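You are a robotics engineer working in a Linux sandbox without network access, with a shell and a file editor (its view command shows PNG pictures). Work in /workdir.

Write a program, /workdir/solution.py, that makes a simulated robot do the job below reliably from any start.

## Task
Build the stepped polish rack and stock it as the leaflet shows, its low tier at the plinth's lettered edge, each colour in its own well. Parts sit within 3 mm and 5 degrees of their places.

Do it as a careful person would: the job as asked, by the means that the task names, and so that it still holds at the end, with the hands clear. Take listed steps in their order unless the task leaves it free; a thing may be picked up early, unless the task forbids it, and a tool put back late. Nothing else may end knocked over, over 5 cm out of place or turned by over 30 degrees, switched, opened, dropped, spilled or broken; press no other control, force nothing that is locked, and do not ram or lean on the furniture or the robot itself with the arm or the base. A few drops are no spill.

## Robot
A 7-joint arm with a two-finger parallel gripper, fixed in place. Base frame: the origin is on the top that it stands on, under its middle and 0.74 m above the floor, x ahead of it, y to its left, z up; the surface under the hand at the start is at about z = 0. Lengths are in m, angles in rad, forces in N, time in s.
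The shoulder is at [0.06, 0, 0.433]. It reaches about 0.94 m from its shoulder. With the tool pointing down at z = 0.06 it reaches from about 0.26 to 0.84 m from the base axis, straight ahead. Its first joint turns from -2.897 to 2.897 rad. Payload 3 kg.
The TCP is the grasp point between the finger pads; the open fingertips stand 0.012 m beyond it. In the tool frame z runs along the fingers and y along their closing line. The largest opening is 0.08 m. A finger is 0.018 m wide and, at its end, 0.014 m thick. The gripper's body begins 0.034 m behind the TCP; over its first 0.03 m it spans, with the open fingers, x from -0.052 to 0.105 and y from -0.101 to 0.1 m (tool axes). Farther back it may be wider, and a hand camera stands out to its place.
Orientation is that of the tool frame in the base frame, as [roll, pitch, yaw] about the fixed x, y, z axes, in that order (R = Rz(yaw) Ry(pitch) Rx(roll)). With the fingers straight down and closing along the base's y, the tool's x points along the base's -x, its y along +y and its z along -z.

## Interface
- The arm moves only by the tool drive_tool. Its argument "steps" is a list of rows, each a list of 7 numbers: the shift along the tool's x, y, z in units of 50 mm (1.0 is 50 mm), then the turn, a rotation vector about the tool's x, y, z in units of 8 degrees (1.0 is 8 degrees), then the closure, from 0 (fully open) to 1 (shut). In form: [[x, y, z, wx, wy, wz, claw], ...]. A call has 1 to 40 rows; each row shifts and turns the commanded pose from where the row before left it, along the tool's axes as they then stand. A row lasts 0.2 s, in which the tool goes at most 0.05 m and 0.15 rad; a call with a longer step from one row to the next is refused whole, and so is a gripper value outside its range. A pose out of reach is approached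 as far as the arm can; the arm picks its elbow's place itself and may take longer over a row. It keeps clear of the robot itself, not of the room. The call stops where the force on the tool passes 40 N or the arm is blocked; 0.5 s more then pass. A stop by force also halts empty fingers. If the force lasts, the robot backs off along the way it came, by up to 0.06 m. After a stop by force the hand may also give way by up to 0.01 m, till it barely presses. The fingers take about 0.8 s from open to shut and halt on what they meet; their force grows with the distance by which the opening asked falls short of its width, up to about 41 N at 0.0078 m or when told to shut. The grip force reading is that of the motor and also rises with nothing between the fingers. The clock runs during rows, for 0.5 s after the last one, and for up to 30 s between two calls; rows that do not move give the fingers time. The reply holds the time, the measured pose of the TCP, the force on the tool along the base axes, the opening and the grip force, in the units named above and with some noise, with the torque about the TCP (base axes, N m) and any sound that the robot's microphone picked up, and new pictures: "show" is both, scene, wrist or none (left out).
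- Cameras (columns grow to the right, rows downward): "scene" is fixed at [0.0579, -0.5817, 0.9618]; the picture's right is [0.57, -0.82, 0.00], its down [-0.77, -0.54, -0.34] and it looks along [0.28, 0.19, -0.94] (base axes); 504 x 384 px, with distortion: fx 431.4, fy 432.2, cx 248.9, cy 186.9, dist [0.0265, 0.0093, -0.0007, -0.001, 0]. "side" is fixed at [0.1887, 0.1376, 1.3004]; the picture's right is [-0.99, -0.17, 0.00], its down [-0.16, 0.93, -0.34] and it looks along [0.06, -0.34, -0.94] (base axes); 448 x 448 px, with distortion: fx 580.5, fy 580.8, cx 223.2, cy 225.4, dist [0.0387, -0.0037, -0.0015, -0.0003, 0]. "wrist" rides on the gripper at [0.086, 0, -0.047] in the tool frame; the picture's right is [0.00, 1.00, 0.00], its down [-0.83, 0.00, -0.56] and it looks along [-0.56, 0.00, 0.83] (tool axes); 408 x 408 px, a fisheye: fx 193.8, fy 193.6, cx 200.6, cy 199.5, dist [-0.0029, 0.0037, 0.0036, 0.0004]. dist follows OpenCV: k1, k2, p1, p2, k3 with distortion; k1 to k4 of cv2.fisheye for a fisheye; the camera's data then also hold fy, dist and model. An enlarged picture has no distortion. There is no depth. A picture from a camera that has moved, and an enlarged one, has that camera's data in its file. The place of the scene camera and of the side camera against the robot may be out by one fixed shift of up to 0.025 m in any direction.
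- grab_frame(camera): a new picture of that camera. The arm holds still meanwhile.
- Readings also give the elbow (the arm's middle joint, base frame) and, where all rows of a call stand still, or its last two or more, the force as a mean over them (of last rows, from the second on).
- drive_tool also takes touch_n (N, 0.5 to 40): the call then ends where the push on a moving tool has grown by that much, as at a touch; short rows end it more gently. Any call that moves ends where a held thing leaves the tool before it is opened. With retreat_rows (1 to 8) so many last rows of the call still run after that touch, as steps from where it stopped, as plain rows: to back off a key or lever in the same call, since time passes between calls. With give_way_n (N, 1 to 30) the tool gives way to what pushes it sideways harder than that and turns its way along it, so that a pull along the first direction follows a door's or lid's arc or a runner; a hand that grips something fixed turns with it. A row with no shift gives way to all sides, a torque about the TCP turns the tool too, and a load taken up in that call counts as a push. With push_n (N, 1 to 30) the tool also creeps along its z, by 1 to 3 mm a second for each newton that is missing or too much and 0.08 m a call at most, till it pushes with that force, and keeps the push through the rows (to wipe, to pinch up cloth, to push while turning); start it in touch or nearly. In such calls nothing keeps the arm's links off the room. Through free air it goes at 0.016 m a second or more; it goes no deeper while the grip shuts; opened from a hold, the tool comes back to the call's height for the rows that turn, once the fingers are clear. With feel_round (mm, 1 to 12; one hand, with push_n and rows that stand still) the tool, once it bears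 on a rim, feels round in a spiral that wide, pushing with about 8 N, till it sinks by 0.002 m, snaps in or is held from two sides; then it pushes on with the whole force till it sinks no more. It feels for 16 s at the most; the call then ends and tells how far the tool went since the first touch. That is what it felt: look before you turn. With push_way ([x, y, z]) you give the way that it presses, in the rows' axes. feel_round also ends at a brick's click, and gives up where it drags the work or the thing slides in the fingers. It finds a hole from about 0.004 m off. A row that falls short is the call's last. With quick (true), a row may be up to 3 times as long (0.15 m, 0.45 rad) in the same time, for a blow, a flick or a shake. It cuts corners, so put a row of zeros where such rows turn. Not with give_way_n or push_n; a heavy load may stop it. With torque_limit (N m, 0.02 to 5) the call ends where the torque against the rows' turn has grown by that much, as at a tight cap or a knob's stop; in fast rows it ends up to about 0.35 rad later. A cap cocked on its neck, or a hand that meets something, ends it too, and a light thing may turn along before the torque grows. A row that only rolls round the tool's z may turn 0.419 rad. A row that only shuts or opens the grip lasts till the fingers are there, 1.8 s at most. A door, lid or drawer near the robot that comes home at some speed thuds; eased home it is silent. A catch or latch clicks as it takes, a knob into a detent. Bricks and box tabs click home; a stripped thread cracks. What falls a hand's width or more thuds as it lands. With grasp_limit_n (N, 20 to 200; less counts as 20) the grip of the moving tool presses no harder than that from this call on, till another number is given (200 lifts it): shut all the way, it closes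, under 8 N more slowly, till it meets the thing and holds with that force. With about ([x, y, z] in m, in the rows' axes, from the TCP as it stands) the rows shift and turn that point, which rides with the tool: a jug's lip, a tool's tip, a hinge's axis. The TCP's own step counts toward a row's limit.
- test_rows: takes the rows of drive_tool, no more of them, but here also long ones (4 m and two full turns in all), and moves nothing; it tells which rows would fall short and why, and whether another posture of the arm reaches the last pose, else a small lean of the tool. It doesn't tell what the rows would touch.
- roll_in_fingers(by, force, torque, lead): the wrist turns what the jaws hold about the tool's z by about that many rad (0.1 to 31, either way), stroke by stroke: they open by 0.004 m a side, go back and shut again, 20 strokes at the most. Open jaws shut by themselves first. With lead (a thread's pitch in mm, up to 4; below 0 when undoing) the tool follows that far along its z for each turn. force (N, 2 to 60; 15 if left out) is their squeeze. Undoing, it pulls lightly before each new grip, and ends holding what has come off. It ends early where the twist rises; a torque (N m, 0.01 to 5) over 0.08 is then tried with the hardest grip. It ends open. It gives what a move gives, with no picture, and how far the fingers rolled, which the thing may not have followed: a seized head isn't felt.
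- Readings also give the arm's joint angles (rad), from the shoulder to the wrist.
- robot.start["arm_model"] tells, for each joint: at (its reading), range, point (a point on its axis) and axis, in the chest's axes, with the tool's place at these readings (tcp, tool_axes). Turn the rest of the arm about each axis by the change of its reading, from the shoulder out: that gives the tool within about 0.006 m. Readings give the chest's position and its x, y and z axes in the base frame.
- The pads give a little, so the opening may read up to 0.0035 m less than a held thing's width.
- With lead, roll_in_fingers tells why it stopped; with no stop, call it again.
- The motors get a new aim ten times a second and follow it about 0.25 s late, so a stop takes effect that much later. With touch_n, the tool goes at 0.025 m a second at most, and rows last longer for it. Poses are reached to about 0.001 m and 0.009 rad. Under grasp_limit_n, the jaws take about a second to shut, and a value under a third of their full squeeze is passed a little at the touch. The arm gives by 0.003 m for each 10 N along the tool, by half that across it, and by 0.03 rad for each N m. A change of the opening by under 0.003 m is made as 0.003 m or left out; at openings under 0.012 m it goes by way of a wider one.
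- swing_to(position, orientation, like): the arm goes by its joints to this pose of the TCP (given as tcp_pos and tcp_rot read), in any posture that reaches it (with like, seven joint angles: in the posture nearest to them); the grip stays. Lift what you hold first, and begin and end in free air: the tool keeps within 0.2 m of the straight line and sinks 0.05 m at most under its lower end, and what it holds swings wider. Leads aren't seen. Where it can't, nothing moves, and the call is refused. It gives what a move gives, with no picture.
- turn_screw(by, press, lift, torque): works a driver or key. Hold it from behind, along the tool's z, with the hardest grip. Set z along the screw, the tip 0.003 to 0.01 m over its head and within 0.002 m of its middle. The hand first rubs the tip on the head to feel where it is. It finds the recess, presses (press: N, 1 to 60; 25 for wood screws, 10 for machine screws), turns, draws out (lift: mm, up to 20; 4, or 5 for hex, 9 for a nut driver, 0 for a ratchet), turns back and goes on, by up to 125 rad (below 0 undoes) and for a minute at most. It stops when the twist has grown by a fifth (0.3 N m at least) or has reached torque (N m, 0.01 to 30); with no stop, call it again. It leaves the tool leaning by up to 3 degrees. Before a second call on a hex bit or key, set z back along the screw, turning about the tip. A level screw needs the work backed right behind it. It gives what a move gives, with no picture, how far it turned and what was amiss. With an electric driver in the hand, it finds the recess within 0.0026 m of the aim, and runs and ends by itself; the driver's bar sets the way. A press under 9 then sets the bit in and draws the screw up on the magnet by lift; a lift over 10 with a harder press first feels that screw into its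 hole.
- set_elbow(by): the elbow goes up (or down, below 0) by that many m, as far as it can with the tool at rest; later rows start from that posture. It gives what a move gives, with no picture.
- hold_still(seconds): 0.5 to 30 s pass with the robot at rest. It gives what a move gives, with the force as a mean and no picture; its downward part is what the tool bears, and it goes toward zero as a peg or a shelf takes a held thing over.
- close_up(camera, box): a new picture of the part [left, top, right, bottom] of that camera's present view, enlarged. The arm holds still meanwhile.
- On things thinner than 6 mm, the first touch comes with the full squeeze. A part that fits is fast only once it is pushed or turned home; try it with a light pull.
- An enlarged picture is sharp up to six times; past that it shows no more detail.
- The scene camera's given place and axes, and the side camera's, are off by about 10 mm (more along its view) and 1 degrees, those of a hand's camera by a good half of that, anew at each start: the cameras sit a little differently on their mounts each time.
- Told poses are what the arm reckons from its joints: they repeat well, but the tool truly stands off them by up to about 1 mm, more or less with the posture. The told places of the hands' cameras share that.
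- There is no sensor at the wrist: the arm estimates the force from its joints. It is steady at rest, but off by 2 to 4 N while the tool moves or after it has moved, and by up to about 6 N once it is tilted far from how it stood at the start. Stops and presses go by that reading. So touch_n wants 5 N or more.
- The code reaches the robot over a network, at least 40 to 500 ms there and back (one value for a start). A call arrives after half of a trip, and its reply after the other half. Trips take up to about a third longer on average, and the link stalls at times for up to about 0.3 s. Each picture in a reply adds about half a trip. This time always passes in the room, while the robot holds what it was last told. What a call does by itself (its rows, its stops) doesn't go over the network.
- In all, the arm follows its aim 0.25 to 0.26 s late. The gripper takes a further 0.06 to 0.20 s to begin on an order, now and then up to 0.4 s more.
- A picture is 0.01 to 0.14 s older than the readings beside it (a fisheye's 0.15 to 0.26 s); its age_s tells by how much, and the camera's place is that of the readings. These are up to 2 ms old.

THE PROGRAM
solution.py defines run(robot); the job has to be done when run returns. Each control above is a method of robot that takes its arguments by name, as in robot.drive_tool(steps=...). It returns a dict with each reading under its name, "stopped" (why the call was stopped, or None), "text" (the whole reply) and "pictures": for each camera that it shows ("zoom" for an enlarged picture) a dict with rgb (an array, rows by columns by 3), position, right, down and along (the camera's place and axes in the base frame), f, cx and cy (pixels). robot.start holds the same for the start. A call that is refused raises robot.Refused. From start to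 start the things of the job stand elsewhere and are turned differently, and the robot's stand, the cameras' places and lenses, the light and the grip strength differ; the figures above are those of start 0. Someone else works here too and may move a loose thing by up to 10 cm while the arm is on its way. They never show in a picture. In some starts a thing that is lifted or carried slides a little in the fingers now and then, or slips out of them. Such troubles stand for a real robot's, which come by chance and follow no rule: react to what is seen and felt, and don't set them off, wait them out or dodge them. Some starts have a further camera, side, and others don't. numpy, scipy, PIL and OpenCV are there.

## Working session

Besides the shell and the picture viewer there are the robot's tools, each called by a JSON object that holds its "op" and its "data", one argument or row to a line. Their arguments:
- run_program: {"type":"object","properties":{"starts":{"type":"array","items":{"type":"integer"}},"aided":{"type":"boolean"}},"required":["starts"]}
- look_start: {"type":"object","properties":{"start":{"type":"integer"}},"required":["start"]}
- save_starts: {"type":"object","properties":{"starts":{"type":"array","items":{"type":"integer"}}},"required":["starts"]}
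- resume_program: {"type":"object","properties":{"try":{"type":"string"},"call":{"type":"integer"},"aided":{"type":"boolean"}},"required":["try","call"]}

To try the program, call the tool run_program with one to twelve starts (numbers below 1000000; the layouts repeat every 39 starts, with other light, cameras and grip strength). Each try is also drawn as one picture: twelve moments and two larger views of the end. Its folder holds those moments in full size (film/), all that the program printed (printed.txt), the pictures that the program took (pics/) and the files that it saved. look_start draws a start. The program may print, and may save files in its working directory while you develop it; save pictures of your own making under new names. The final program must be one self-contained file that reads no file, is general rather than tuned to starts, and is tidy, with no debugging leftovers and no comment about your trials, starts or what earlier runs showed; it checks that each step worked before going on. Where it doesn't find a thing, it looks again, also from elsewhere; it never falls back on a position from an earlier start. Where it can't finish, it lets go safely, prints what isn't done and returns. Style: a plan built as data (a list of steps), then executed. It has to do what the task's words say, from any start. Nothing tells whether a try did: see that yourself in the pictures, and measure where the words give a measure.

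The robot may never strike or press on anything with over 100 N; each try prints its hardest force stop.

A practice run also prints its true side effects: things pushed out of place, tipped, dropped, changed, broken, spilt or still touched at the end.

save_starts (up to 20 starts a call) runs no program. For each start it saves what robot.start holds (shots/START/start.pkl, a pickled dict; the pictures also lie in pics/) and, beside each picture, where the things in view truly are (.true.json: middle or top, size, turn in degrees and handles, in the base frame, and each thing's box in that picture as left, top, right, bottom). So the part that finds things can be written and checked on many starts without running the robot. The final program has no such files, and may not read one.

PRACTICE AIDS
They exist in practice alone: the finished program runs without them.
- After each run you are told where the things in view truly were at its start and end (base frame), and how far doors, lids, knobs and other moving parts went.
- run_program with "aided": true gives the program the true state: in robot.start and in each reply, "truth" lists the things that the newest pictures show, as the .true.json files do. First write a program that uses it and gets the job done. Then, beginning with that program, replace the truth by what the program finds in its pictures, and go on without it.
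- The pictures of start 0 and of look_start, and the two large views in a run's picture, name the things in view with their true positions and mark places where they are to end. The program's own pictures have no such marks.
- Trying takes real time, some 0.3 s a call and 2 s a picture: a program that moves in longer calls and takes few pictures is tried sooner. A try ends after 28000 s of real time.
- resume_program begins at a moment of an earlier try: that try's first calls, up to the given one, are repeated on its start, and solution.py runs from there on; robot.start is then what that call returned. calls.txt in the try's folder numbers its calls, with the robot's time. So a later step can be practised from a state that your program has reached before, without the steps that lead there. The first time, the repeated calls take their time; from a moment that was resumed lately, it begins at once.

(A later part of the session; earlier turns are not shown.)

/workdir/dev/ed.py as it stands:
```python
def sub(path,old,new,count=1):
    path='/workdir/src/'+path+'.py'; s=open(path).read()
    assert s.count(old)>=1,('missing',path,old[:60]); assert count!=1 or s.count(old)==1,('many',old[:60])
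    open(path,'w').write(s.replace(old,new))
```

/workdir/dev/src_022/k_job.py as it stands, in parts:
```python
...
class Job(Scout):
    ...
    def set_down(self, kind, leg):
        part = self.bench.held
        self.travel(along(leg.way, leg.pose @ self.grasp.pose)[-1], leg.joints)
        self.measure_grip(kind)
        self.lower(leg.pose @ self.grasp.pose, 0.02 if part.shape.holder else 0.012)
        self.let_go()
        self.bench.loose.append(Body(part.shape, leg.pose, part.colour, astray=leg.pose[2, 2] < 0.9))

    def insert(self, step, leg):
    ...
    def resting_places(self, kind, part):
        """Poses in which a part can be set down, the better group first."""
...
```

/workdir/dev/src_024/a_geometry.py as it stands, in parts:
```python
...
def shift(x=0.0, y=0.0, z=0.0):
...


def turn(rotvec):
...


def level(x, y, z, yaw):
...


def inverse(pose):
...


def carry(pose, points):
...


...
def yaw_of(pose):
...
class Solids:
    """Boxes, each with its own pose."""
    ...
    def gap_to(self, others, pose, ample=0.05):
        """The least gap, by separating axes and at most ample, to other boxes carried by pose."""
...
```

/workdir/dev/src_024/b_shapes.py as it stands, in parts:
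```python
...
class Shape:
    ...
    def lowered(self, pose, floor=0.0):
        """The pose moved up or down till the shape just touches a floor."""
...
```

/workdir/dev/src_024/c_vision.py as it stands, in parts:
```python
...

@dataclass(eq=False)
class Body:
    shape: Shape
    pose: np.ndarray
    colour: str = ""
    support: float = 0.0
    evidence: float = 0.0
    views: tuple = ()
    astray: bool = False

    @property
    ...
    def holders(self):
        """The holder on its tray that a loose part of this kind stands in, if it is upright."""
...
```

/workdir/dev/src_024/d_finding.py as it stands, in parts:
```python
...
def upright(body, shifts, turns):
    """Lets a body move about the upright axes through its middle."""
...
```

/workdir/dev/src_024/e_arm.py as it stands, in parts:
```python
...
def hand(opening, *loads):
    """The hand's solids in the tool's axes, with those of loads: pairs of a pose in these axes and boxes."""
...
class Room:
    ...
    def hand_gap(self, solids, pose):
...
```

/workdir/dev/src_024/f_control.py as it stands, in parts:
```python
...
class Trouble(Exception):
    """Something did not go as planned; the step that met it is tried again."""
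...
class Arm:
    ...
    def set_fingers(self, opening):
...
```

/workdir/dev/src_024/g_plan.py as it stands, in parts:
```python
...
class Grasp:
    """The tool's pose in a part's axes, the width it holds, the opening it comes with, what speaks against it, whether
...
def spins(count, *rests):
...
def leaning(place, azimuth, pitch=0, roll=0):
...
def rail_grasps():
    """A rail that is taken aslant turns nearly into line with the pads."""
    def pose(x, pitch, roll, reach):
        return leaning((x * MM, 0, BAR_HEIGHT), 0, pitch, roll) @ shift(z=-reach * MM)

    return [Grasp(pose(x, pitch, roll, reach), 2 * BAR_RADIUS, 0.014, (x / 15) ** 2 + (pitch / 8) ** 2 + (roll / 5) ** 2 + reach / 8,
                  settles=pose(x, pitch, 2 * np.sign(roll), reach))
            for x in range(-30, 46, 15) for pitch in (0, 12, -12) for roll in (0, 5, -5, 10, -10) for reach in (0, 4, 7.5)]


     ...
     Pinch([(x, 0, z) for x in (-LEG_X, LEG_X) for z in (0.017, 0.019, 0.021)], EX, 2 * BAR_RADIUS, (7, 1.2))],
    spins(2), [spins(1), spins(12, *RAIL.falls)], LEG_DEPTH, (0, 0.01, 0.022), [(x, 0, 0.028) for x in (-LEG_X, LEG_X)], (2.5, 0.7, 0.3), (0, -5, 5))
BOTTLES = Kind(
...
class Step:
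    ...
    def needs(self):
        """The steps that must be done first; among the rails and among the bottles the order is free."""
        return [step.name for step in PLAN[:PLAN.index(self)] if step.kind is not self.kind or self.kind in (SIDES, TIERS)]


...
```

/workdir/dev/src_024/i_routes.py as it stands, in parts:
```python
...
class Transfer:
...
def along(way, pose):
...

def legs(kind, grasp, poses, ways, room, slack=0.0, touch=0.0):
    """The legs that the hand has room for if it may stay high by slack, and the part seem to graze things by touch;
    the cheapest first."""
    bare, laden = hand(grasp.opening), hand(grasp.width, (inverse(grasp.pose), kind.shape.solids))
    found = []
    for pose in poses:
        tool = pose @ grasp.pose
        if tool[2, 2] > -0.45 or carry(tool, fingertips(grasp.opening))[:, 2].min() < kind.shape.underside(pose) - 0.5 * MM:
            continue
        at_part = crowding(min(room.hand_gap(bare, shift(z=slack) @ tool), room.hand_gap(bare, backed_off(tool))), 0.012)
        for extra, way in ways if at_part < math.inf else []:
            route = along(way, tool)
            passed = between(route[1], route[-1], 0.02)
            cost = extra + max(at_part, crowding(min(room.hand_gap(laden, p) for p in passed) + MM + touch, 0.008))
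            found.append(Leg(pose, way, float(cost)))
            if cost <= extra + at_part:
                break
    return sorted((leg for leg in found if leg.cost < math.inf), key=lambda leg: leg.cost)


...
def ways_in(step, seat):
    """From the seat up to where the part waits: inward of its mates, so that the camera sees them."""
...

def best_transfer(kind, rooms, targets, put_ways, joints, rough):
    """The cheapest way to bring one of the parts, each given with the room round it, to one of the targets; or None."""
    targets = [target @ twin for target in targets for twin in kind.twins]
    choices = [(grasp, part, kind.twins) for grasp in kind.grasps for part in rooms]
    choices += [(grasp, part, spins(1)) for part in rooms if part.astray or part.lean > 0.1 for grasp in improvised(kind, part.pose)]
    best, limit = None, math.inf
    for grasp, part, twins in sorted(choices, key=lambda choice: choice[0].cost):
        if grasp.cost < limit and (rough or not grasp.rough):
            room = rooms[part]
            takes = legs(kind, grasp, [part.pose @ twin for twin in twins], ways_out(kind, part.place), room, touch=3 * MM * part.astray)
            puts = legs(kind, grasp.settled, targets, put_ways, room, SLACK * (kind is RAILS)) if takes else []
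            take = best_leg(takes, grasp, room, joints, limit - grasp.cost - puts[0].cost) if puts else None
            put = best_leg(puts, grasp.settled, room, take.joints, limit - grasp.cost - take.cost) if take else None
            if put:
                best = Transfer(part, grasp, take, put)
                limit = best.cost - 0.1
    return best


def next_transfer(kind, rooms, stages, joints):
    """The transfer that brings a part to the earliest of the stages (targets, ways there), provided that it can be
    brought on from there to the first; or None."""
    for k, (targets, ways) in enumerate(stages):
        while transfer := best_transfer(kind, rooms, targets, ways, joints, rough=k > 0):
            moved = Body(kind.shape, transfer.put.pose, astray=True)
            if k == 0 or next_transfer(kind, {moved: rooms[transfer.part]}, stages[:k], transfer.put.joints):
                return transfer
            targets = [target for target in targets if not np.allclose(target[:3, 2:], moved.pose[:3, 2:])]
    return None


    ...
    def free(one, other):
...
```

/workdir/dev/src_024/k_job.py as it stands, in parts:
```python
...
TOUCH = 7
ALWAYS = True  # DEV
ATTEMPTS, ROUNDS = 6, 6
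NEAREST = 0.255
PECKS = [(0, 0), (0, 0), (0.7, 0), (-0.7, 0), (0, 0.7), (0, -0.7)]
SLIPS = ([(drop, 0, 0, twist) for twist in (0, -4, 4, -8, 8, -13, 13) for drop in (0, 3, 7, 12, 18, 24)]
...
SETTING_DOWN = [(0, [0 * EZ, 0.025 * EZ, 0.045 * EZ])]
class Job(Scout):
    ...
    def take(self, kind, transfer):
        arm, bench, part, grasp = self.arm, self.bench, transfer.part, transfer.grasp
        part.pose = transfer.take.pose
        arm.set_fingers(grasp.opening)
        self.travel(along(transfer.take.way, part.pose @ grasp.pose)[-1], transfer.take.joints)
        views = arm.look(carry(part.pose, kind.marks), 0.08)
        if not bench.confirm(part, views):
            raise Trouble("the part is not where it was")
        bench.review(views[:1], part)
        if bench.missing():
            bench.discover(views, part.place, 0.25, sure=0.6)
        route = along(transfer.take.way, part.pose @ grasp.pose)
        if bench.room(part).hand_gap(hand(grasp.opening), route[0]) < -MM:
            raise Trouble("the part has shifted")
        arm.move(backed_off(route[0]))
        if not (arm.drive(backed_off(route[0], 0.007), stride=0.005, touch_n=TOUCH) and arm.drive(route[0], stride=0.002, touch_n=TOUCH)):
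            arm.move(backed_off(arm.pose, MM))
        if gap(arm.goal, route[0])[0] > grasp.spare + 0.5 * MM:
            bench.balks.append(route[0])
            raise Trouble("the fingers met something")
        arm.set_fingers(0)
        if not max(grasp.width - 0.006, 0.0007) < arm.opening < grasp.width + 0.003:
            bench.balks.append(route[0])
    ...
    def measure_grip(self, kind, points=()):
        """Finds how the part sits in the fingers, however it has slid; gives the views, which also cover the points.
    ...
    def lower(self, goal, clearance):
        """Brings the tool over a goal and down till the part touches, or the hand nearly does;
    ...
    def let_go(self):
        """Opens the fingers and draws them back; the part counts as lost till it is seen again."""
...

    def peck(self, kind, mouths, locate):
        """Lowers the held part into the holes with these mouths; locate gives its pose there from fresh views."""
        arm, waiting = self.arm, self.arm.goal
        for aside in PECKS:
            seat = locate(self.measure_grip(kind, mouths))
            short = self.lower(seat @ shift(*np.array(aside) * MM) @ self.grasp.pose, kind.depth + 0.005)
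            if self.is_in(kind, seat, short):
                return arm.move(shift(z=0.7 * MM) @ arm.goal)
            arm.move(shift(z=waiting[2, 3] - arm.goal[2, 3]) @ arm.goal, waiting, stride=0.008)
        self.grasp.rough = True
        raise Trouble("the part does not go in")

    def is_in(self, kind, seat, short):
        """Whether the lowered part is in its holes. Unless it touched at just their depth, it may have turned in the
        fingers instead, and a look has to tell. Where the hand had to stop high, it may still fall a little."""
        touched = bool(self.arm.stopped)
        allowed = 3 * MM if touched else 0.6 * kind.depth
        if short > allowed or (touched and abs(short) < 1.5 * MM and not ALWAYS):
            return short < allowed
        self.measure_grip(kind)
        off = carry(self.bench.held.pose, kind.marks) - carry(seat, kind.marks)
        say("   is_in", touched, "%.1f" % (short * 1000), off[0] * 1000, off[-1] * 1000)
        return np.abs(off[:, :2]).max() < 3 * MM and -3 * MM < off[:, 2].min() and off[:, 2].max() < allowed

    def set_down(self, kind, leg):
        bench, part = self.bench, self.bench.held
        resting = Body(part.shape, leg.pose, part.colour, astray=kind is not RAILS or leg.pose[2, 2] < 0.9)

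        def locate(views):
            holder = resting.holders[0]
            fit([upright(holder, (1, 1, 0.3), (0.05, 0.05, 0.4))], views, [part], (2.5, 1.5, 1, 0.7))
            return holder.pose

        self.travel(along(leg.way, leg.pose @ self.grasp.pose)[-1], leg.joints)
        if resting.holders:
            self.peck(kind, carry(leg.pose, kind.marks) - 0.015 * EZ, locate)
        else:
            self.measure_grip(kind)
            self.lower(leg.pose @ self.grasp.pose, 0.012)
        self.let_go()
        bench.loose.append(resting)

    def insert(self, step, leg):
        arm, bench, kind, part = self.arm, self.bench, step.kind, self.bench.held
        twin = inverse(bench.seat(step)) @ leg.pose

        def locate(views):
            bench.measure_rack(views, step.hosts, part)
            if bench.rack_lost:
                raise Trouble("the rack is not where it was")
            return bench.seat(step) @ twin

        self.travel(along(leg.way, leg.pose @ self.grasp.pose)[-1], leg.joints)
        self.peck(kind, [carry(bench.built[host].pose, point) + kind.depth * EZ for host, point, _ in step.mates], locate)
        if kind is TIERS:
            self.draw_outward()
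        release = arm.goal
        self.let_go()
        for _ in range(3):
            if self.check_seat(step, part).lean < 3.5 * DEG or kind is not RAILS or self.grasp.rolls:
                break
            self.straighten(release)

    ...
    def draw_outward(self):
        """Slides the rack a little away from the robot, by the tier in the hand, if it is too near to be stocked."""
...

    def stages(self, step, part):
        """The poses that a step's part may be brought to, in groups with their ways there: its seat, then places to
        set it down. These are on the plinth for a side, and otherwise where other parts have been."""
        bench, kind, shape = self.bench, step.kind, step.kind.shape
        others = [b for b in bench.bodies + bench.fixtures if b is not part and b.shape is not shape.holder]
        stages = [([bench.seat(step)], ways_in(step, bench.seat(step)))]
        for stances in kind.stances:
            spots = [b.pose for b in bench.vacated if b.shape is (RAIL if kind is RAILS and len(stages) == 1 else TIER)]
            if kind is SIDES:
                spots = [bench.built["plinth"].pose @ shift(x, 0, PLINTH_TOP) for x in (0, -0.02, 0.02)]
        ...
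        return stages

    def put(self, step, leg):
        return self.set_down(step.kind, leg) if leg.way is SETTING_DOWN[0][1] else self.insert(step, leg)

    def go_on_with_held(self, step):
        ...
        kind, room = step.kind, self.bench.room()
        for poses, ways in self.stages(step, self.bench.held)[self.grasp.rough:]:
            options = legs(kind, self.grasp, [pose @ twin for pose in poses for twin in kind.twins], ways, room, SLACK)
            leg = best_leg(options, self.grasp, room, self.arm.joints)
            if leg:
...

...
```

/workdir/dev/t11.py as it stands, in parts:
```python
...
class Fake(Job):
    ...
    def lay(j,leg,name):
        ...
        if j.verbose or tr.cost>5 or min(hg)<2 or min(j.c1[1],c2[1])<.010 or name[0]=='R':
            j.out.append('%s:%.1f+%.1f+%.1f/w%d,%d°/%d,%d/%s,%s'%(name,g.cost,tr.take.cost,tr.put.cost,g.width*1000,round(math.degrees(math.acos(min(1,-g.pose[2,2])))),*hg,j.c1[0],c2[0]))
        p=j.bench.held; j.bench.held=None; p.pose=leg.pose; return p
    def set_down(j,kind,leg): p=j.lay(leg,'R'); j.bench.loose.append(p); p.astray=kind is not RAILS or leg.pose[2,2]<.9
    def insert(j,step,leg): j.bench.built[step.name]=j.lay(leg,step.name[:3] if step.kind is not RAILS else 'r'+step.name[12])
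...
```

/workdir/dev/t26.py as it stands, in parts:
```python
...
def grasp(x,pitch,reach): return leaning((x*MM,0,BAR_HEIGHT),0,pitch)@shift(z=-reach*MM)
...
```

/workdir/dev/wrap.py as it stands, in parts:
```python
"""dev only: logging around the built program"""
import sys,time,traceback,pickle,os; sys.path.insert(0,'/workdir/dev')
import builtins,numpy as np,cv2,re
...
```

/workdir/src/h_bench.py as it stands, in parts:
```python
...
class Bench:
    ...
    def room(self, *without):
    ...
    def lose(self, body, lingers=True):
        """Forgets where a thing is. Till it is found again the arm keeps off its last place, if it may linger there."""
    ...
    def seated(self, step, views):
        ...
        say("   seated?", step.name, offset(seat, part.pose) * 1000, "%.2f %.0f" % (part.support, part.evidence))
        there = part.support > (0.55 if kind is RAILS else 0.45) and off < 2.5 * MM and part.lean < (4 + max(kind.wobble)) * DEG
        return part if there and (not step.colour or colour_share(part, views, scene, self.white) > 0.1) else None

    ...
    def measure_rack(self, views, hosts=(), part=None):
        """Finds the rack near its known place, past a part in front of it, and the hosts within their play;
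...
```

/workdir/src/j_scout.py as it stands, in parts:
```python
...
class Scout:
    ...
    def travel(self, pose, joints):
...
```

```bash
cd /workdir/dev; cat > /tmp/e1.py <<'EOF'
import sys; sys.path.insert(0,'/workdir/dev')
from ed import sub
sub('k_job','ALWAYS = True  # DEV\n','')
sub('k_job','PECKS = [(0, 0), (0, 0), (0.7, 0), (-0.7, 0), (0, 0.7), (0, -0.7)]','PECKS = [(0, 0), (0, 0), (0.8, 0), (-0.8, 0), (0, 0.8), (0, -0.8), (2, 0), (-2, 0), (0, 1.8), (0, -1.8)]')
sub('k_job','''        touched = bool(self.arm.stopped)
        allowed = 3 * MM if touched else 0.6 * kind.depth
        if short > allowed or (touched and abs(short) < 1.5 * MM and not ALWAYS):
            return short < allowed
''','''        touched = bool(self.arm.stopped)
        allowed = 3 * MM if touched else 0.6 * kind.depth
        if short > allowed or (touched and abs(short) < 1.5 * MM):
            return short < allowed
''')
sub('k_job','''        return np.abs(off[:, :2]).max() < 3 * MM and -3 * MM < off[:, 2].min() and off[:, 2].max() < allowed
''','''        return np.abs(off[:, :2]).max() < 3.5 * MM and -4.5 * MM < off[:, 2].min() and off[:, 2].max() < 0.6 * kind.depth
''')
sub('k_job','''        if bench.room(part).hand_gap(hand(grasp.opening), route[0]) < -MM:
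            raise''','''        if bench.room(part).hand_gap(hand(grasp.opening), route[0]) < -MM:
            bench.balks.append(route[0])
            raise''')
sub('k_job','''            arm.set_fingers(grasp.opening)
            raise Trouble("the fingers did not close on the part")''','''            bench.lose(part)
            arm.set_fingers(grasp.opening)
            raise Trouble("the fingers did not close on the part")''')
sub('k_job','''        bench, part = self.bench, self.bench.held
        resting = Body(part.shape, leg.pose, part.colour, astray=kind is not RAILS or leg.pose[2, 2] < 0.9)

        def locate(views):
            holder = resting.holders[0]
            fit([upright(holder, (1, 1, 0.3), (0.05, 0.05, 0.4))], views, [part], (2.5, 1.5, 1, 0.7))
            return holder.pose

        self.travel(along(leg.way, leg.pose @ self.grasp.pose)[-1], leg.joints)
        if resting.holders:
            self.peck(kind, carry(leg.pose, kind.marks) - 0.015 * EZ, locate)
        else:
            self.measure_grip(kind)
            self.lower(leg.pose @ self.grasp.pose, 0.012)
        self.let_go()
        bench.loose.append(resting)
''','''        part = self.bench.held
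        self.travel(along(leg.way, leg.pose @ self.grasp.pose)[-1], leg.joints)
        self.measure_grip(kind)
        self.lower(leg.pose @ self.grasp.pose, 0.018)
        self.let_go()
        self.bench.loose.append(Body(part.shape, at_rest(kind, leg.pose), part.colour, astray=True))
''')
sub('k_job','''    def peck(self, kind, mouths, locate):
        """Lowers the held part into the holes with these mouths; locate gives its pose there from fresh views."""
        arm, waiting = self.arm, self.arm.goal
        for aside in PECKS:
            seat = locate(self.measure_grip(kind, mouths))
''','''    def peck(self, step, twin):
        """Lowers the held part, turned as one of its twins, into its holes; looks afresh before each try."""
        arm, bench, kind, waiting = self.arm, self.bench, step.kind, self.arm.goal
        for aside in PECKS:
            mouths = [carry(bench.built[host].pose, point) + kind.depth * EZ for host, point, _ in step.mates]
            bench.measure_rack(self.measure_grip(kind, mouths), step.hosts, bench.held)
            if bench.rack_lost:
                raise Trouble("the rack is not where it was")
            seat = bench.seat(step) @ twin
''')
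sub('k_job','''        arm, bench, kind, part = self.arm, self.bench, step.kind, self.bench.held
        twin = inverse(bench.seat(step)) @ leg.pose

        def locate(views):
            bench.measure_rack(views, step.hosts, part)
            if bench.rack_lost:
                raise Trouble("the rack is not where it was")
            return bench.seat(step) @ twin

        self.travel(along(leg.way, leg.pose @ self.grasp.pose)[-1], leg.joints)
        self.peck(kind, [carry(bench.built[host].pose, point) + kind.depth * EZ for host, point, _ in step.mates], locate)
        if kind is TIERS:
            self.draw_outward()
        release = arm.goal
''','''        kind, part = step.kind, self.bench.held
        self.travel(along(leg.way, leg.pose @ self.grasp.pose)[-1], leg.joints)
        self.peck(step, inverse(self.bench.seat(step)) @ leg.pose)
        if kind is TIERS:
            self.draw_outward()
        release = self.arm.goal
''')
s=open('/workdir/src/k_job.py').read()
a=s.index('    def stages(self'); b=s.index('    def put(self')
s=s[:a]+'''    def resting_places(self, kind, stances):
        """Where a part may be set down: a rail across the top tier, a side on the plinth, others where tiers have lain."""
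        bench, shape = self.bench, kind.shape
        if kind is RAILS:
            spots = [bench.built["top tier"].pose @ level(x, 0.013, TIER_TOP + BAR_RADIUS, math.pi / 2) for x in (-0.07, 0.023, 0.07)]
            return [spot @ stance for spot in spots for stance in stances]
        spots = [b.pose for b in bench.vacated if b.shape is TIER]
        if kind is SIDES:
            spots = [bench.built["plinth"].pose @ shift(x, 0, PLINTH_TOP) for x in (0, -0.02, 0.02)]
        return [spot @ shape.lowered(stance @ shift(*-shape.middle)) for spot in spots for stance in stances]

    def stages(self, step, part):
        """Where a step's part may be brought: to its seat, or else to resting places that are ever further from it."""
        bench, kind, shape = self.bench, step.kind, step.kind.shape
        things = Solids([(b.pose, b.shape.solids) for b in bench.bodies + bench.fixtures if b is not part and b.shape is not shape.holder])
        stages = [Stage([bench.seat(step)], ways_in(step, bench.seat(step)), SLACK * (kind is RAILS))]
        for stances in kind.stances:
            poses = [pose for pose in self.resting_places(kind, stances) if things.gap_to(shape.body, shift(z=0.005) @ pose) > 0.003]
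            stages.append(Stage(poses, SETTING_DOWN, 3 * SLACK * (kind is RAILS)))
        return stages

'''+s[b:]
open('/workdir/src/k_job.py','w').write(s)
sub('k_job','''        for poses, ways in self.stages(step, self.bench.held)[self.grasp.rough:]:
            options = legs(kind, self.grasp, [pose @ twin for pose in poses for twin in kind.twins], ways, room, SLACK)
''','''        for stage in self.stages(step, self.bench.held)[self.grasp.rough:]:
            options = legs(kind, self.grasp, alike(kind, stage.poses), stage.ways, room, max(stage.slack, SLACK))
''')
sub('i_routes','''@dataclass(eq=False)
class Leg:''','''@dataclass(eq=False)
class Stage:
    """Poses that a part may be brought to, the tool's ways there with their costs, and how high the hand may stay."""
    poses: list
    ways: list
    slack: float


@dataclass(eq=False)
class Leg:''')
sub('i_routes','''def legs(kind''','''def alike(kind, poses):
    return [pose @ twin for pose in poses for twin in kind.twins]


def at_rest(kind, pose):
    """How a part comes to rest that is set down at a pose: a rail swings round its bar till it hangs."""
    return level(*carry(pose, BAR_HEIGHT * EZ) - BAR_HEIGHT * EZ, yaw_of(pose)) if kind is RAILS else pose


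def legs(kind''')
sub('i_routes','''def best_transfer(kind, rooms, targets, put_ways, joints, rough):
    """The cheapest way to bring one of the parts, each given with the room round it, to one of the targets; or None."""
    targets = [target @ twin for target in targets for twin in kind.twins]
''','''def best_transfer(kind, rooms, stage, joints, rough):
    """The cheapest way to bring one of the parts, each given with the room round it, to a stage; or None."""
    targets = alike(kind, stage.poses)
''')
sub('i_routes','''targets, put_ways, room, SLACK * (kind is RAILS)) if takes''','''targets, stage.ways, room, stage.slack) if takes''')
sub('i_routes','''    """The transfer that brings a part to the earliest of the stages (targets, ways there), provided that it can be
    brought on from there to the first; or None."""
    for k, (targets, ways) in enumerate(stages):
        while transfer := best_transfer(kind, rooms, targets, ways, joints, rough=k > 0):
            moved = Body(kind.shape, transfer.put.pose, astray=True)
            if k == 0 or next_transfer(kind, {moved: rooms[transfer.part]}, stages[:k], transfer.put.joints):
                return transfer
            targets = [target for target in targets if not np.allclose(target[:3, 2:], moved.pose[:3, 2:])]
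''','''    """The transfer that brings a part to the earliest of the stages from which it can be brought on to the first; or None."""
    for k, stage in enumerate(stages):
        while transfer := best_transfer(kind, rooms, stage, joints, rough=k > 0):
            moved = Body(kind.shape, at_rest(kind, transfer.put.pose), astray=True)
            if k == 0 or next_transfer(kind, {moved: rooms[transfer.part]}, stages[:k], transfer.put.joints):
                return transfer
            stage = replace(stage, poses=[p for p in stage.poses if not np.allclose(at_rest(kind, p)[:3, 2:], moved.pose[:3, 2:])])
''')
sub('g_plan','''    """A rail that is taken aslant turns nearly into line with the pads."""
    def pose(x, pitch, roll, reach):
        return leaning((x * MM, 0, BAR_HEIGHT), 0, pitch, roll) @ shift(z=-reach * MM)

    return [Grasp(pose(x, pitch, roll, reach), 2 * BAR_RADIUS, 0.014, (x / 15) ** 2 + (pitch / 8) ** 2 + (roll / 5) ** 2 + reach / 8,
                  settles=pose(x, pitch, 2 * np.sign(roll), reach))
            for x in range(-30, 46, 15) for pitch in (0, 12, -12) for roll in (0, 5, -5, 10, -10) for reach in (0, 4, 7.5)]
''','''    """A rail that is taken aslant turns nearly into line with the pads. The foot of its near leg shows well only if
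    the camera looks at it from the side."""
    def pose(x, pitch, roll, reach):
        return leaning((x * MM, 0, BAR_HEIGHT), 0, pitch, roll) @ shift(z=-reach * MM)

    def cost(x, pitch, roll, reach):
        eye = carry(pose(x, pitch, 0, reach), MOUNT[:3, 3])
        steepness = max(0, 1 - math.atan2(eye[0] - LEG_X, eye[2]) / (24 * DEG))
        return (x / 30) ** 2 + min(6, 8 * steepness ** 2) + (pitch / 8) ** 2 + (roll / 5) ** 2 + (reach + 3) / 2.5

    return [Grasp(pose(x, pitch, roll, reach), 2 * BAR_RADIUS, 0.014, cost(x, pitch, roll, reach), spare=min(4.5, 9.5 - reach) * MM,
                  settles=pose(x, pitch, 2 * np.sign(roll), reach))
            for x in range(-30, 46, 15) for pitch in (0, 12, -12) for roll in (0, 5, -5, 10, -10) for reach in (-3, 0, 4, 7.5)]
''')
sub('g_plan','''spins(2), [spins(1), spins(12, *RAIL.falls)], LEG_DEPTH''','''spins(2), [RAIL.settings[:8] + RAIL.settings[-7:]], LEG_DEPTH''')
sub('g_plan','''        """The steps that must be done first; among the rails and among the bottles the order is free."""
        return [step.name for step in PLAN[:PLAN.index(self)] if step.kind is not self.kind or self.kind in (SIDES, TIERS)]''','''        """The steps that must be done first; among the bottles the order is free."""
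        return [step.name for step in PLAN[:PLAN.index(self)] if step.kind is not BOTTLES]''')
sub('h_bench','(0.55 if kind is RAILS else 0.45)','(0.55 if kind is RAILS else 0.38 if step.colour else 0.45)')
EOF
python3 /tmp/e1.py; grep -n "falls" ../src/*.py; cat t49.py; cat t48.py | head -40; cat t54.py
```

```text
../src/b_shapes.py:17:        self.rests, self.falls, self.leans, self.holder, self.close = [np.eye(4)], [], [], None, self
../src/b_shapes.py:161:    shape.falls = [shape.lowered(turn(EY * angle * DEG)) for angle in (90, -90)]
../src/b_shapes.py:181:    shape.falls = [shape.lowered(turn(EX * angle * DEG)) for angle in (180, 90, -90)]
../src/b_shapes.py:208:    shape.falls = [shape.lowered(turn(EX * 90 * DEG))]
../src/f_control.py:49:            raise Hindrance(f"the arm falls short ({self.stopped or 'out of reach'})")
../src/g_plan.py:140:    spins(1), [spins(4), spins(12, *SIDE.falls)], SLOT_DEPTH, (0.03, 0, 0.025), [pin_foot(0), pin_foot(1)], (0.03, 2.5, 0.1))
../src/g_plan.py:145:    spins(1), [spins(2), spins(4, turn(EY * math.pi / 2), turn(-EY * math.pi / 2)), spins(2, *TIER.falls)],
"""t49.py kind first count : planner coverage on made-up drops"""
from t11 import *
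import t11
def setup(seed,kind):
    rng=np.random.default_rng(seed); s=int(rng.integers(39)); B=bench_for(s)
    steps=[p for p in PLAN if p.kind is kind and (kind is not BOTTLES or [b for b in B.loose if b.colour==p.colour])]; step=steps[rng.integers(len(steps))]
    for p in PLAN[:PLAN.index(step)+1]:
        c=[b for b in B.loose if (b.shape,b.colour)==p.sort]
        if not c: continue
        part=c[0] if p.kind is not TIERS else c[-1]; src=part.place; B.pick_up(part); B.held=None
        if p is not step: part.pose=B.seat(p); B.built[p.name]=part
    sh=kind.shape; things=B.room().things
    for _ in range(1000):
        if _%25==0: u=rng.uniform(0,1)**2; c0=src+(carry(B.seat(step),sh.middle)-src)*u+rng.normal(0,.04,3); 
        c=c0+rng.normal(0,.02,3)
        if _%25==0: rests={SIDE:SIDE.falls*2+SIDE.rests,TIER:TIER.rests*3+TIER.falls[:2],RAIL:RAIL.falls*3+RAIL.rests,BOTTLE:BOTTLE.rests[1:]}[sh]
        if _%25==0: rest=rests[rng.integers(len(rests))]
        tilt=rng.uniform(0,30)*(rng.random()<.5)
        R=turn(heading(rng.uniform(0,7))*tilt*DEG)@turn(EZ*rng.uniform(0,7))@rest@shift(*-sh.middle)
        pose=sh.lowered(shift(c[0],c[1])@R,rng.choice([0,.008])); g=things.gap_to(sh.body,pose); z=0
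        while things.gap_to(sh.body,pose)<0 and z<.15: pose=shift(z=.0005)@pose; z+=.0005
        if tilt==0 and z==0 or tilt and 0<z<.006 or tilt==0 and z and abs(sh.underside(pose)-PLINTH_TOP)<.001 and np.abs(carry(inverse(B.built['plinth'].pose),c)[:2]).max()<.07: break
    B.loose.append(Body(sh,pose,step.colour,astray=True))
    return B,step,'%d L%d %s at %s z %s'%(seed,s,step.name,np.round(carry(pose,sh.middle)*1000),np.round(pose[2,:3],2))
if __name__=='__main__':
    kind=dict(s=SIDES,t=TIERS,r=RAILS,b=BOTTLES)[sys.argv[1]]
    for seed in range(int(sys.argv[2]),int(sys.argv[2])+int(sys.argv[3])):
        B,step,d=setup(seed,kind); simulate(d,True,B,[step])
"""t48.py RUN:STATE ... : replan offline from a saved state"""
from t11 import *
import st
for a in sys.argv[1:]:
    run,n=a.split(':'); B=st.state(run,int(n)).bench
    step=[s for s in PLAN if s.name not in B.built][0]
    for b in B.loose:
        if b.astray and b.shape is TIER and b.pose[2,2]<0 and 'start24' not in run: b.pose=b.pose@TIER.settings[2]
    simulate(a,True,B,[step])
"""t54.py ROLLS LAYOUT... : rails only, with the rack drawn outward as the job does"""
from t11 import *
import t11
rolls=[int(r) for r in sys.argv[1].split(',')]
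RAILS.grasps=[g for g in RAILS.grasps if round(abs(math.degrees(math.asin(g.pose[1,2])))) in rolls]
for s in map(int,sys.argv[2:]):
    B=bench_for(s); pl=B.built['plinth']; low=carry(pl.pose,HOMES['low tier']); out=(low-SHOULDER)*(1,1,0); back=pl.pose[:3,1]
    d=min(NEAREST-np.linalg.norm(out),.04)
    if d*back@unit(out)>.008 and unit(out)@back>.7: pl.pose=shift(*d*back)@pl.pose
    for p in PLAN[:5]:
        part=[b for b in B.loose if (b.shape,b.colour)==p.sort][0]; B.pick_up(part); B.held=None; part.pose=B.seat(p); B.built[p.name]=part
    simulate(s,True,B,PLAN[5:8])
```

```bash
cd /workdir/dev; python3 - <<'EOF'
from ed import sub
sub('b_shapes','    shape.falls = [shape.lowered(turn(EX * 90 * DEG))]\n','')
s=open('t11.py').read()
s=s.replace("j.bench.loose.append(p); p.astray=kind is not RAILS or leg.pose[2,2]<.9","j.bench.loose.append(p); p.astray=True; p.pose=at_rest(kind,leg.pose)")
s=s.replace("'%s:%.1f+%.1f+%.1f/w%d,%d°/%d,%d/%s,%s'%(name,","'%s:%.1f+%.1f+%.1f/w%d,%d°/%d,%d/%s,%s'%(name+('[%.0f,%.1f]'%(g.pose[0,3]*1000,g.pose[2,3]*1000-34.5) if g.width<.005 else ''),")
open('t11.py','w').write(s)
s=open('t49.py').read()
s=s.replace("import t11\n","import t11\nRAIL.falls=[RAIL.lowered(turn(EX*90*DEG))]\n")
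open('t49.py','w').write(s)
EOF
export OMP_NUM_THREADS=1; (timeout 500 python3 t54.py 0,5,10 0 1 2 3 4 5 6 8 10 11 12 21 23 24 27 28 30 35 > /tmp/a.txt 2>&1 &  timeout 500 python3 t49.py r 0 30 > /tmp/b.txt 2>&1; wait); cat /tmp/a.txt /tmp/b.txt
```

```text
0 3s rl[15,7.5]:5.8+0.4+1.1/w4,2°/9,0/15p,28 rm[15,-3.0]:1.3+1.1+0.3/w4,2°/0,8/34,29 rt[15,-3.0]:1.3+1.0+0.2/w4,2°/0,8/29,34
1 6s rl[15,7.5]:5.8+0.4+2.1/w4,2°/9,0/22,19p rm[15,-3.0]:1.3+1.2+1.3/w4,2°/0,8/19p,16pp rt[15,-3.0]:1.3+1.2+0.2/w4,2°/0,8/11p,29
2 3s rl[15,7.5]:5.8+0.4+1.1/w4,2°/6,0/17p,28 rm[15,-3.0]:1.3+1.2+0.4/w4,2°/0,8/40,26 rt[45,-3.0]:2.2+0.3+0.3/w4,0°/9,8/27,32
3 4s rl[15,7.5]:5.8+0.4+1.3/w4,2°/9,0/13,31 rm[30,-3.0]:1.0+1.3+0.3/w4,0°/4,8/27,30 rt[15,-3.0]:1.3+2.5+0.2/w4,2°/-2,8/30,27
4 3s rl[15,7.5]:5.8+0.4+1.1/w4,2°/9,0/14p,28 rm[30,-3.0]:1.0+1.3+0.3/w4,0°/4,8/36,26 rt[45,-3.0]:6.2+0.8+0.5/w4,2°/-6,8/32,35
5 4s rl[15,7.5]:5.8+0.4+1.2/w4,2°/9,0/15p,29 rm[15,-3.0]:1.3+1.1+0.4/w4,2°/0,8/27,28 rt[15,-3.0]:1.3+1.2+0.3/w4,2°/0,8/35,29
6 17s rl[15,7.5]:5.8+0.5+2.5/w4,2°/9,0/27,6pp rm[-1,-2.9]:3.4+1.6+0.8/w4,12°/0,6/17pp,16ppp rt[15,-3.0]:1.3+2.5+0.7/w4,2°/-2,8/12pp,22
8 10s rl[15,7.5]:5.8+0.4+2.1/w4,2°/9,0/22,19p rm[30,-3.0]:1.0+1.0+1.3/w4,0°/5,8/19p,14pp rt[15,-3.0]:1.3+1.0+0.5/w4,2°/0,8/12p,30
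10 11s rl[15,7.5]:5.8+0.4+2.0/w4,2°/9,0/28,16pp rm[30,-3.0]:2.0+1.2+1.0/w4,2°/0,8/19p,17pp rt[15,-3.0]:1.3+0.8+0.2/w4,2°/1,8/12p,28
11 8s rl[15,7.5]:5.8+0.4+1.9/w4,2°/9,0/22,19pp rm[45,-3.0]:2.2+0.9+0.7/w4,0°/5,8/19p,19pp rt[0,-3.0]:3.2+1.3+0.9/w4,2°/0,8/29,21p
12 4s rl[15,7.5]:5.8+0.4+1.1/w4,2°/6,0/17p,28 rm[15,-3.0]:1.3+1.2+0.3/w4,2°/0,8/27,27 rt[45,-3.0]:3.2+0.3+0.2/w4,2°/4,8/26,26
21 7s rl[15,7.5]:5.8+0.4+1.0/w4,2°/10,0/35,35 rm[15,-3.0]:0.3+0.7+0.5/w4,0°/5,8/26,27p rt[14,-2.9]:6.5+3.3+1.4/w4,12°/-11,6/21,21p
23 5s rl[15,7.5]:5.8+0.5+1.3/w4,2°/10,0/14,19p rm[30,-3.0]:1.0+1.0+0.7/w4,0°/5,8/19p,15pp rt[30,-3.0]:2.0+1.2+1.0/w4,2°/0,8/11p,21p
24 16s rl[15,7.5]:5.8+0.3+2.1/w4,2°/9,0/28,15pp rm[29,-2.9]:3.2+1.2+0.6/w4,12°/5,7/14p,25p rt[15,-3.0]:1.3+1.0+0.6/w4,2°/0,8/23,16
27 8s rl[15,7.5]:5.8+0.4+2.1/w4,2°/9,0/22,14p rm[15,-3.0]:1.3+1.2+1.2/w4,2°/0,8/19p,16pp rt[15,-3.0]:1.3+1.2+0.2/w4,2°/0,8/12p,31
28 8s rl[15,7.5]:5.8+0.4+2.0/w4,2°/9,0/27,17pp rm[15,-3.0]:1.3+1.2+0.9/w4,2°/0,8/19p,16pp rt[15,-3.0]:1.3+3.1+0.2/w4,2°/-3,8/12p,26
30 3s rl[15,7.5]:5.8+0.4+1.2/w4,2°/9,0/47,32 rm[30,-3.0]:1.0+1.1+0.8/w4,0°/4,8/27,15 rt[15,7.5]:5.8+2.1+2.9/w4,2°/-2,18/11,20
35 13s rl[15,7.5]:5.8+0.3+2.1/w4,2°/10,0/24,7p rm[29,-2.9]:3.2+1.4+0.7/w4,12°/5,7/12pp,6ppp rt[30,-3.0]:2.0+3.7+0.3/w4,2°/0,8/22,22
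0 L33 rail of the middle tier at [ 428. -531.    2.] z [0. 1. 0.] 3s R[25,-0.0]:12.2+1.2+0.2/w4,90°/6,0/13pp,34 rm[30,-3.0]:1.0+0.9+0.3/w4,0°/9,8/40,29
1 L18 rail of the middle tier at [ 358. -435.   21.] z [0. 1. 0.] 2s rm[15,-3.0]:1.3+1.1+0.4/w4,2°/0,8/17p,29
2 L32 rail of the low tier at [ 377. -659.    2.] z [0. 1. 0.] 3s rl[15,7.5]:5.8+0.4+1.1/w4,2°/6,0/29p,32
3 L31 rail of the low tier at [ 421. -529.    2.] z [0. 1. 0.] 3s rl[15,7.5]:5.8+0.4+1.1/w4,2°/6,0/31p,29
4 L28 rail of the top tier at [442. 150.   2.] z [0. 1. 0.] 1s rail of the top tier:FAIL
5 L26 rail of the top tier at [ 428. -295.   16.] z [0.13 0.97 0.2 ] 4s rail of the top tier:FAIL
6 L17 rail of the middle tier at [ 289. -355.    2.] z [0. 1. 0.] 1s rm[15,-3.0]:1.3+1.0+0.6/w4,2°/0,8/13,15p
7 L36 rail of the middle tier at [ 389. -288.   21.] z [0. 1. 0.] 1s rm[15,-3.0]:1.3+1.1+0.3/w4,2°/0,8/14p,28
8 L28 rail of the low tier at [382.  80.   2.] z [0. 1. 0.] 10s rl[15,7.5]:5.8+0.4+2.0/w4,2°/10,0/29,7pp
9 L16 rail of the top tier at [ 379. -613.    2.] z [0. 1. 0.] 3s R[-3,0.0]:12.1+2.9+0.6/w4,90°/9,0/13,42 rt[30,-3.0]:1.0+1.8+0.3/w4,0°/9,8/25,25
10 L30 rail of the top tier at [472. 114.  10.] z [0. 1. 0.] 9s R[28,0.0]:12.4+1.4+0.3/w4,90°/4,0/18,22 rt[29,-2.9]:3.2+3.8+2.4/w4,12°/7,7/7,7
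11 L5 rail of the low tier at [ 423. -509.   18.] z [0. 0. 1.] 2s rl[30,7.5]:6.2+2.7+1.2/w4,2°/1,0/20,33
12 L23 rail of the low tier at [354. -75.  26.] z [-0.04  0.9   0.43] 9s rl[15,7.5]:5.8+0.5+1.3/w4,2°/10,0/14,19p
13 L34 rail of the top tier at [ 400. -337.   31.] z [-0.1  -0.09  0.99] 5s rt[50,8.6]:11.6+2.2+0.3/w4,28°/14,15/24p,27
14 L5 rail of the top tier at [ 399. -666.   18.] z [0. 0. 1.] 2s rt[45,-3.0]:3.2+1.0+0.4/w4,2°/10,8/14p,39
15 L36 rail of the top tier at [ 280. -359.   10.] z [0. 1. 0.] 4s R[-48,-0.0]:12.8+1.2+0.4/w4,90°/7,0/34,36 rt[30,-3.0]:1.0+0.2+0.2/w4,0°/9,8/37,32
16 L21 rail of the middle tier at [457. 132.  10.] z [0. 1. 0.] 5s R[0,0.0]:11.9+1.1+0.5/w4,90°/5,-4/27,28 rm[31,-2.9]:3.5+1.2+0.5/w4,12°/9,7/30,28
17 L28 rail of the top tier at [488.  50.   2.] z [0. 1. 0.] 3s R[-22,0.0]:12.4+14.1+0.2/w4,90°/2,0/36,16 rt[30,-3.0]:1.0+0.4+0.2/w4,0°/9,8/37,31
18 L34 rail of the middle tier at [ 388. -430.   18.] z [0. 0. 1.] 1s rm[45,-3.0]:3.2+3.4+0.3/w4,2°/0,8/15,26
19 L22 rail of the middle tier at [ 381. -421.    2.] z [0. 1. 0.] 1s rm[15,-3.0]:1.3+1.1+0.3/w4,2°/0,8/31p,29
20 L34 rail of the low tier at [ 437. -496.   18.] z [0. 0. 1.] 2s rl[45,7.5]:7.5+0.5+2.7/w4,2°/5,0/13,19pp
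21 L11 rail of the top tier at [ 336. -253.   10.] z [0. 1. 0.] 1s rt[70,-7.9]:13.5+3.1+0.6/w4,62°/1,2/16p,40
22 L30 rail of the middle tier at [399.  95.   2.] z [0. 1. 0.] 2s rm[30,0.0]:6.2+1.1+0.5/w4,2°/-6,9/36,15p
23 L1 rail of the top tier at [ 435. -378.    2.] z [0. 1. 0.] 4s R[70,-14.6]:12.8+2.8+0.3/w4,76°/2,27/21p,14 rt[30,-3.0]:1.0+0.2+0.3/w4,0°/9,8/38,31
24 L14 rail of the low tier at [ 341. -369.    2.] z [0. 1. 0.] 3s rl[15,7.5]:5.8+0.5+1.1/w4,2°/10,0/14,29
25 L19 rail of the low tier at [ 371. -644.    2.] z [0. 1. 0.] 3s rl[15,7.5]:5.8+0.4+1.3/w4,2°/9,0/30p,26
26 L33 rail of the middle tier at [ 453. -432.   26.] z [0. 0. 1.] 1s rm[15,-3.0]:1.3+1.7+0.2/w4,2°/-1,8/16p,28
27 L0 rail of the top tier at [ 436. -587.    2.] z [0. 1. 0.] 3s R[0,0.0]:11.9+0.4+0.4/w4,90°/16,0/28p,32 rt[30,-3.0]:1.0+0.1+0.2/w4,0°/9,8/40,32
28 L25 rail of the top tier at [ 354. -409.   21.] z [0. 1. 0.] 1s rail of the top tier:FAIL
29 L36 rail of the low tier at [ 382. -417.    2.] z [0. 1. 0.] 2s rl[15,7.5]:5.8+0.4+1.0/w4,2°/10,0/13,28
```

```bash
cd /workdir/dev; export OMP_NUM_THREADS=1; timeout 550 python3 t51.py r 1 2 3 4 5 6 7 8 12 19 22 24 25 28 29
```

```text
1 L18 rail of the middle tier at [ 358. -435.   21.] z [0. 1. 0.] grasps,clear,leg,posture [170   9   0   0] best gap 12.2 [('plinth', 0), ('tier', 17)]
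2 L32 rail of the low tier at [ 377. -659.    2.] z [0. 1. 0.] grasps,clear,leg,posture [170   0   0   0] best gap -1.0 [('bottle', 3), ('rail', 3), ('rail', 3), ('bushings', 3)]
    hand gaps [('bottle', np.float64(-1.0)), ('rail', np.float64(3.2)), ('bushings', np.float64(-0.2))] stand 50
3 L31 rail of the low tier at [ 421. -529.    2.] z [0. 1. 0.] grasps,clear,leg,posture [170   0   0   0] best gap -6.0 [('rail', 21), ('rail', 3), ('leaflet', 23), ('bushings', 3)]
    hand gaps [('bottle', np.float64(-6.0)), ('bottle', np.float64(3.7)), ('rail', np.float64(-5.6)), ('rail', np.float64(0.8))] stand 50
4 L28 rail of the top tier at [442. 150.   2.] z [0. 1. 0.] grasps,clear,leg,posture [170   0   0   0] best gap -2.8 [('leaflet', 7), ('plinth', 3), ('side', 19), ('bushings', 9), ('bushings', 3), ('bushings', 9)]
    hand gaps [('bushings', np.float64(-2.8)), ('bushings', np.float64(-2.6))] stand 50
5 L26 rail of the top tier at [ 428. -295.   16.] z [0.13 0.97 0.2 ] grasps,clear,leg,posture [1213    0    0    0] best gap -1.5 [('leaflet', 23), ('plinth', 0), ('side', 12)]
    hand gaps [('tier', np.float64(0.2)), ('bushings', np.float64(-1.5))] stand 50
6 L17 rail of the middle tier at [ 289. -355.    2.] z [0. 1. 0.] grasps,clear,leg,posture [170   0   0   0] best gap -0.1 [('bottle', 3), ('bottle', 7), ('bottle', 19)]
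    hand gaps [('bottle', np.float64(-0.1))] stand 50
7 L36 rail of the middle tier at [ 389. -288.   21.] z [0. 1. 0.] grasps,clear,leg,posture [170   0   0   0] best gap -3.7 [('plinth', 0), ('side', 13), ('tier', 17), ('rail', 21)]
    hand gaps [('leaflet', np.float64(3.5)), ('plinth', np.float64(1.1)), ('tier', np.float64(-3.7)), ('rail', np.float64(1.4))] stand 50
8 L28 rail of the low tier at [382.  80.   2.] z [0. 1. 0.] grasps,clear,leg,posture [170   0   0   0] best gap -3.3 [('bottle', 15), ('plinth', 7), ('side', 23)]
    hand gaps [('bottle', np.float64(2.0)), ('plinth', np.float64(1.1)), ('tier', np.float64(-3.3))] stand 50
12 L23 rail of the low tier at [354. -75.  26.] z [-0.04  0.9   0.43] grasps,clear,leg,posture [1232   71    0    0] best gap 4.7 [('plinth', 0), ('tier', 4)]
19 L22 rail of the middle tier at [ 381. -421.    2.] z [0. 1. 0.] grasps,clear,leg,posture [170   0   0   0] best gap 0.1 [('rail', 3), ('plinth', 19), ('bushings', 3), ('bushings', 3)]
    hand gaps [('bottle', np.float64(2.0)), ('tier', np.float64(0.1)), ('rail', np.float64(0.8))] stand 50
22 L30 rail of the middle tier at [399.  95.   2.] z [0. 1. 0.] grasps,clear,leg,posture [170   0   0   0] best gap 0.8 [('plinth', 13), ('bushings', 3), ('bushings', 12)]
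    hand gaps [('rail', np.float64(0.8))] stand 50
24 L14 rail of the low tier at [ 341. -369.    2.] z [0. 1. 0.] grasps,clear,leg,posture [170   0   0   0] best gap 0.8 [('bottle', 3)]
    hand gaps [('rail', np.float64(0.8)), ('bushings', np.float64(1.5))] stand 50
25 L19 rail of the low tier at [ 371. -644.    2.] z [0. 1. 0.] grasps,clear,leg,posture [170  16  16   0] best gap 13.8 [('bottle', 5), ('rail', 5), ('bushings', 3)]
28 L25 rail of the top tier at [ 354. -409.   21.] z [0. 1. 0.] grasps,clear,leg,posture [170   0   0   0] best gap -13.2 [('plinth', 0), ('side', 19), ('tier', 17), ('rail', 21)]
    hand gaps [('plinth', np.float64(1.1)), ('side', np.float64(-6.6)), ('tier', np.float64(-13.2)), ('tier', np.float64(-8.3)), ('rail', np.float64(-10.9)), ('rail', np.float64(-11.2))] stand 50
29 L36 rail of the low tier at [ 382. -417.    2.] z [0. 1. 0.] grasps,clear,leg,posture [170   0   0   0] best gap -3.7 [('bottle', 3), ('rail', 3), ('rail', 11), ('plinth', 23), ('bushings', 10)]
    hand gaps [('rail', np.float64(-3.7)), ('tier', np.float64(3.7))] stand 50
```

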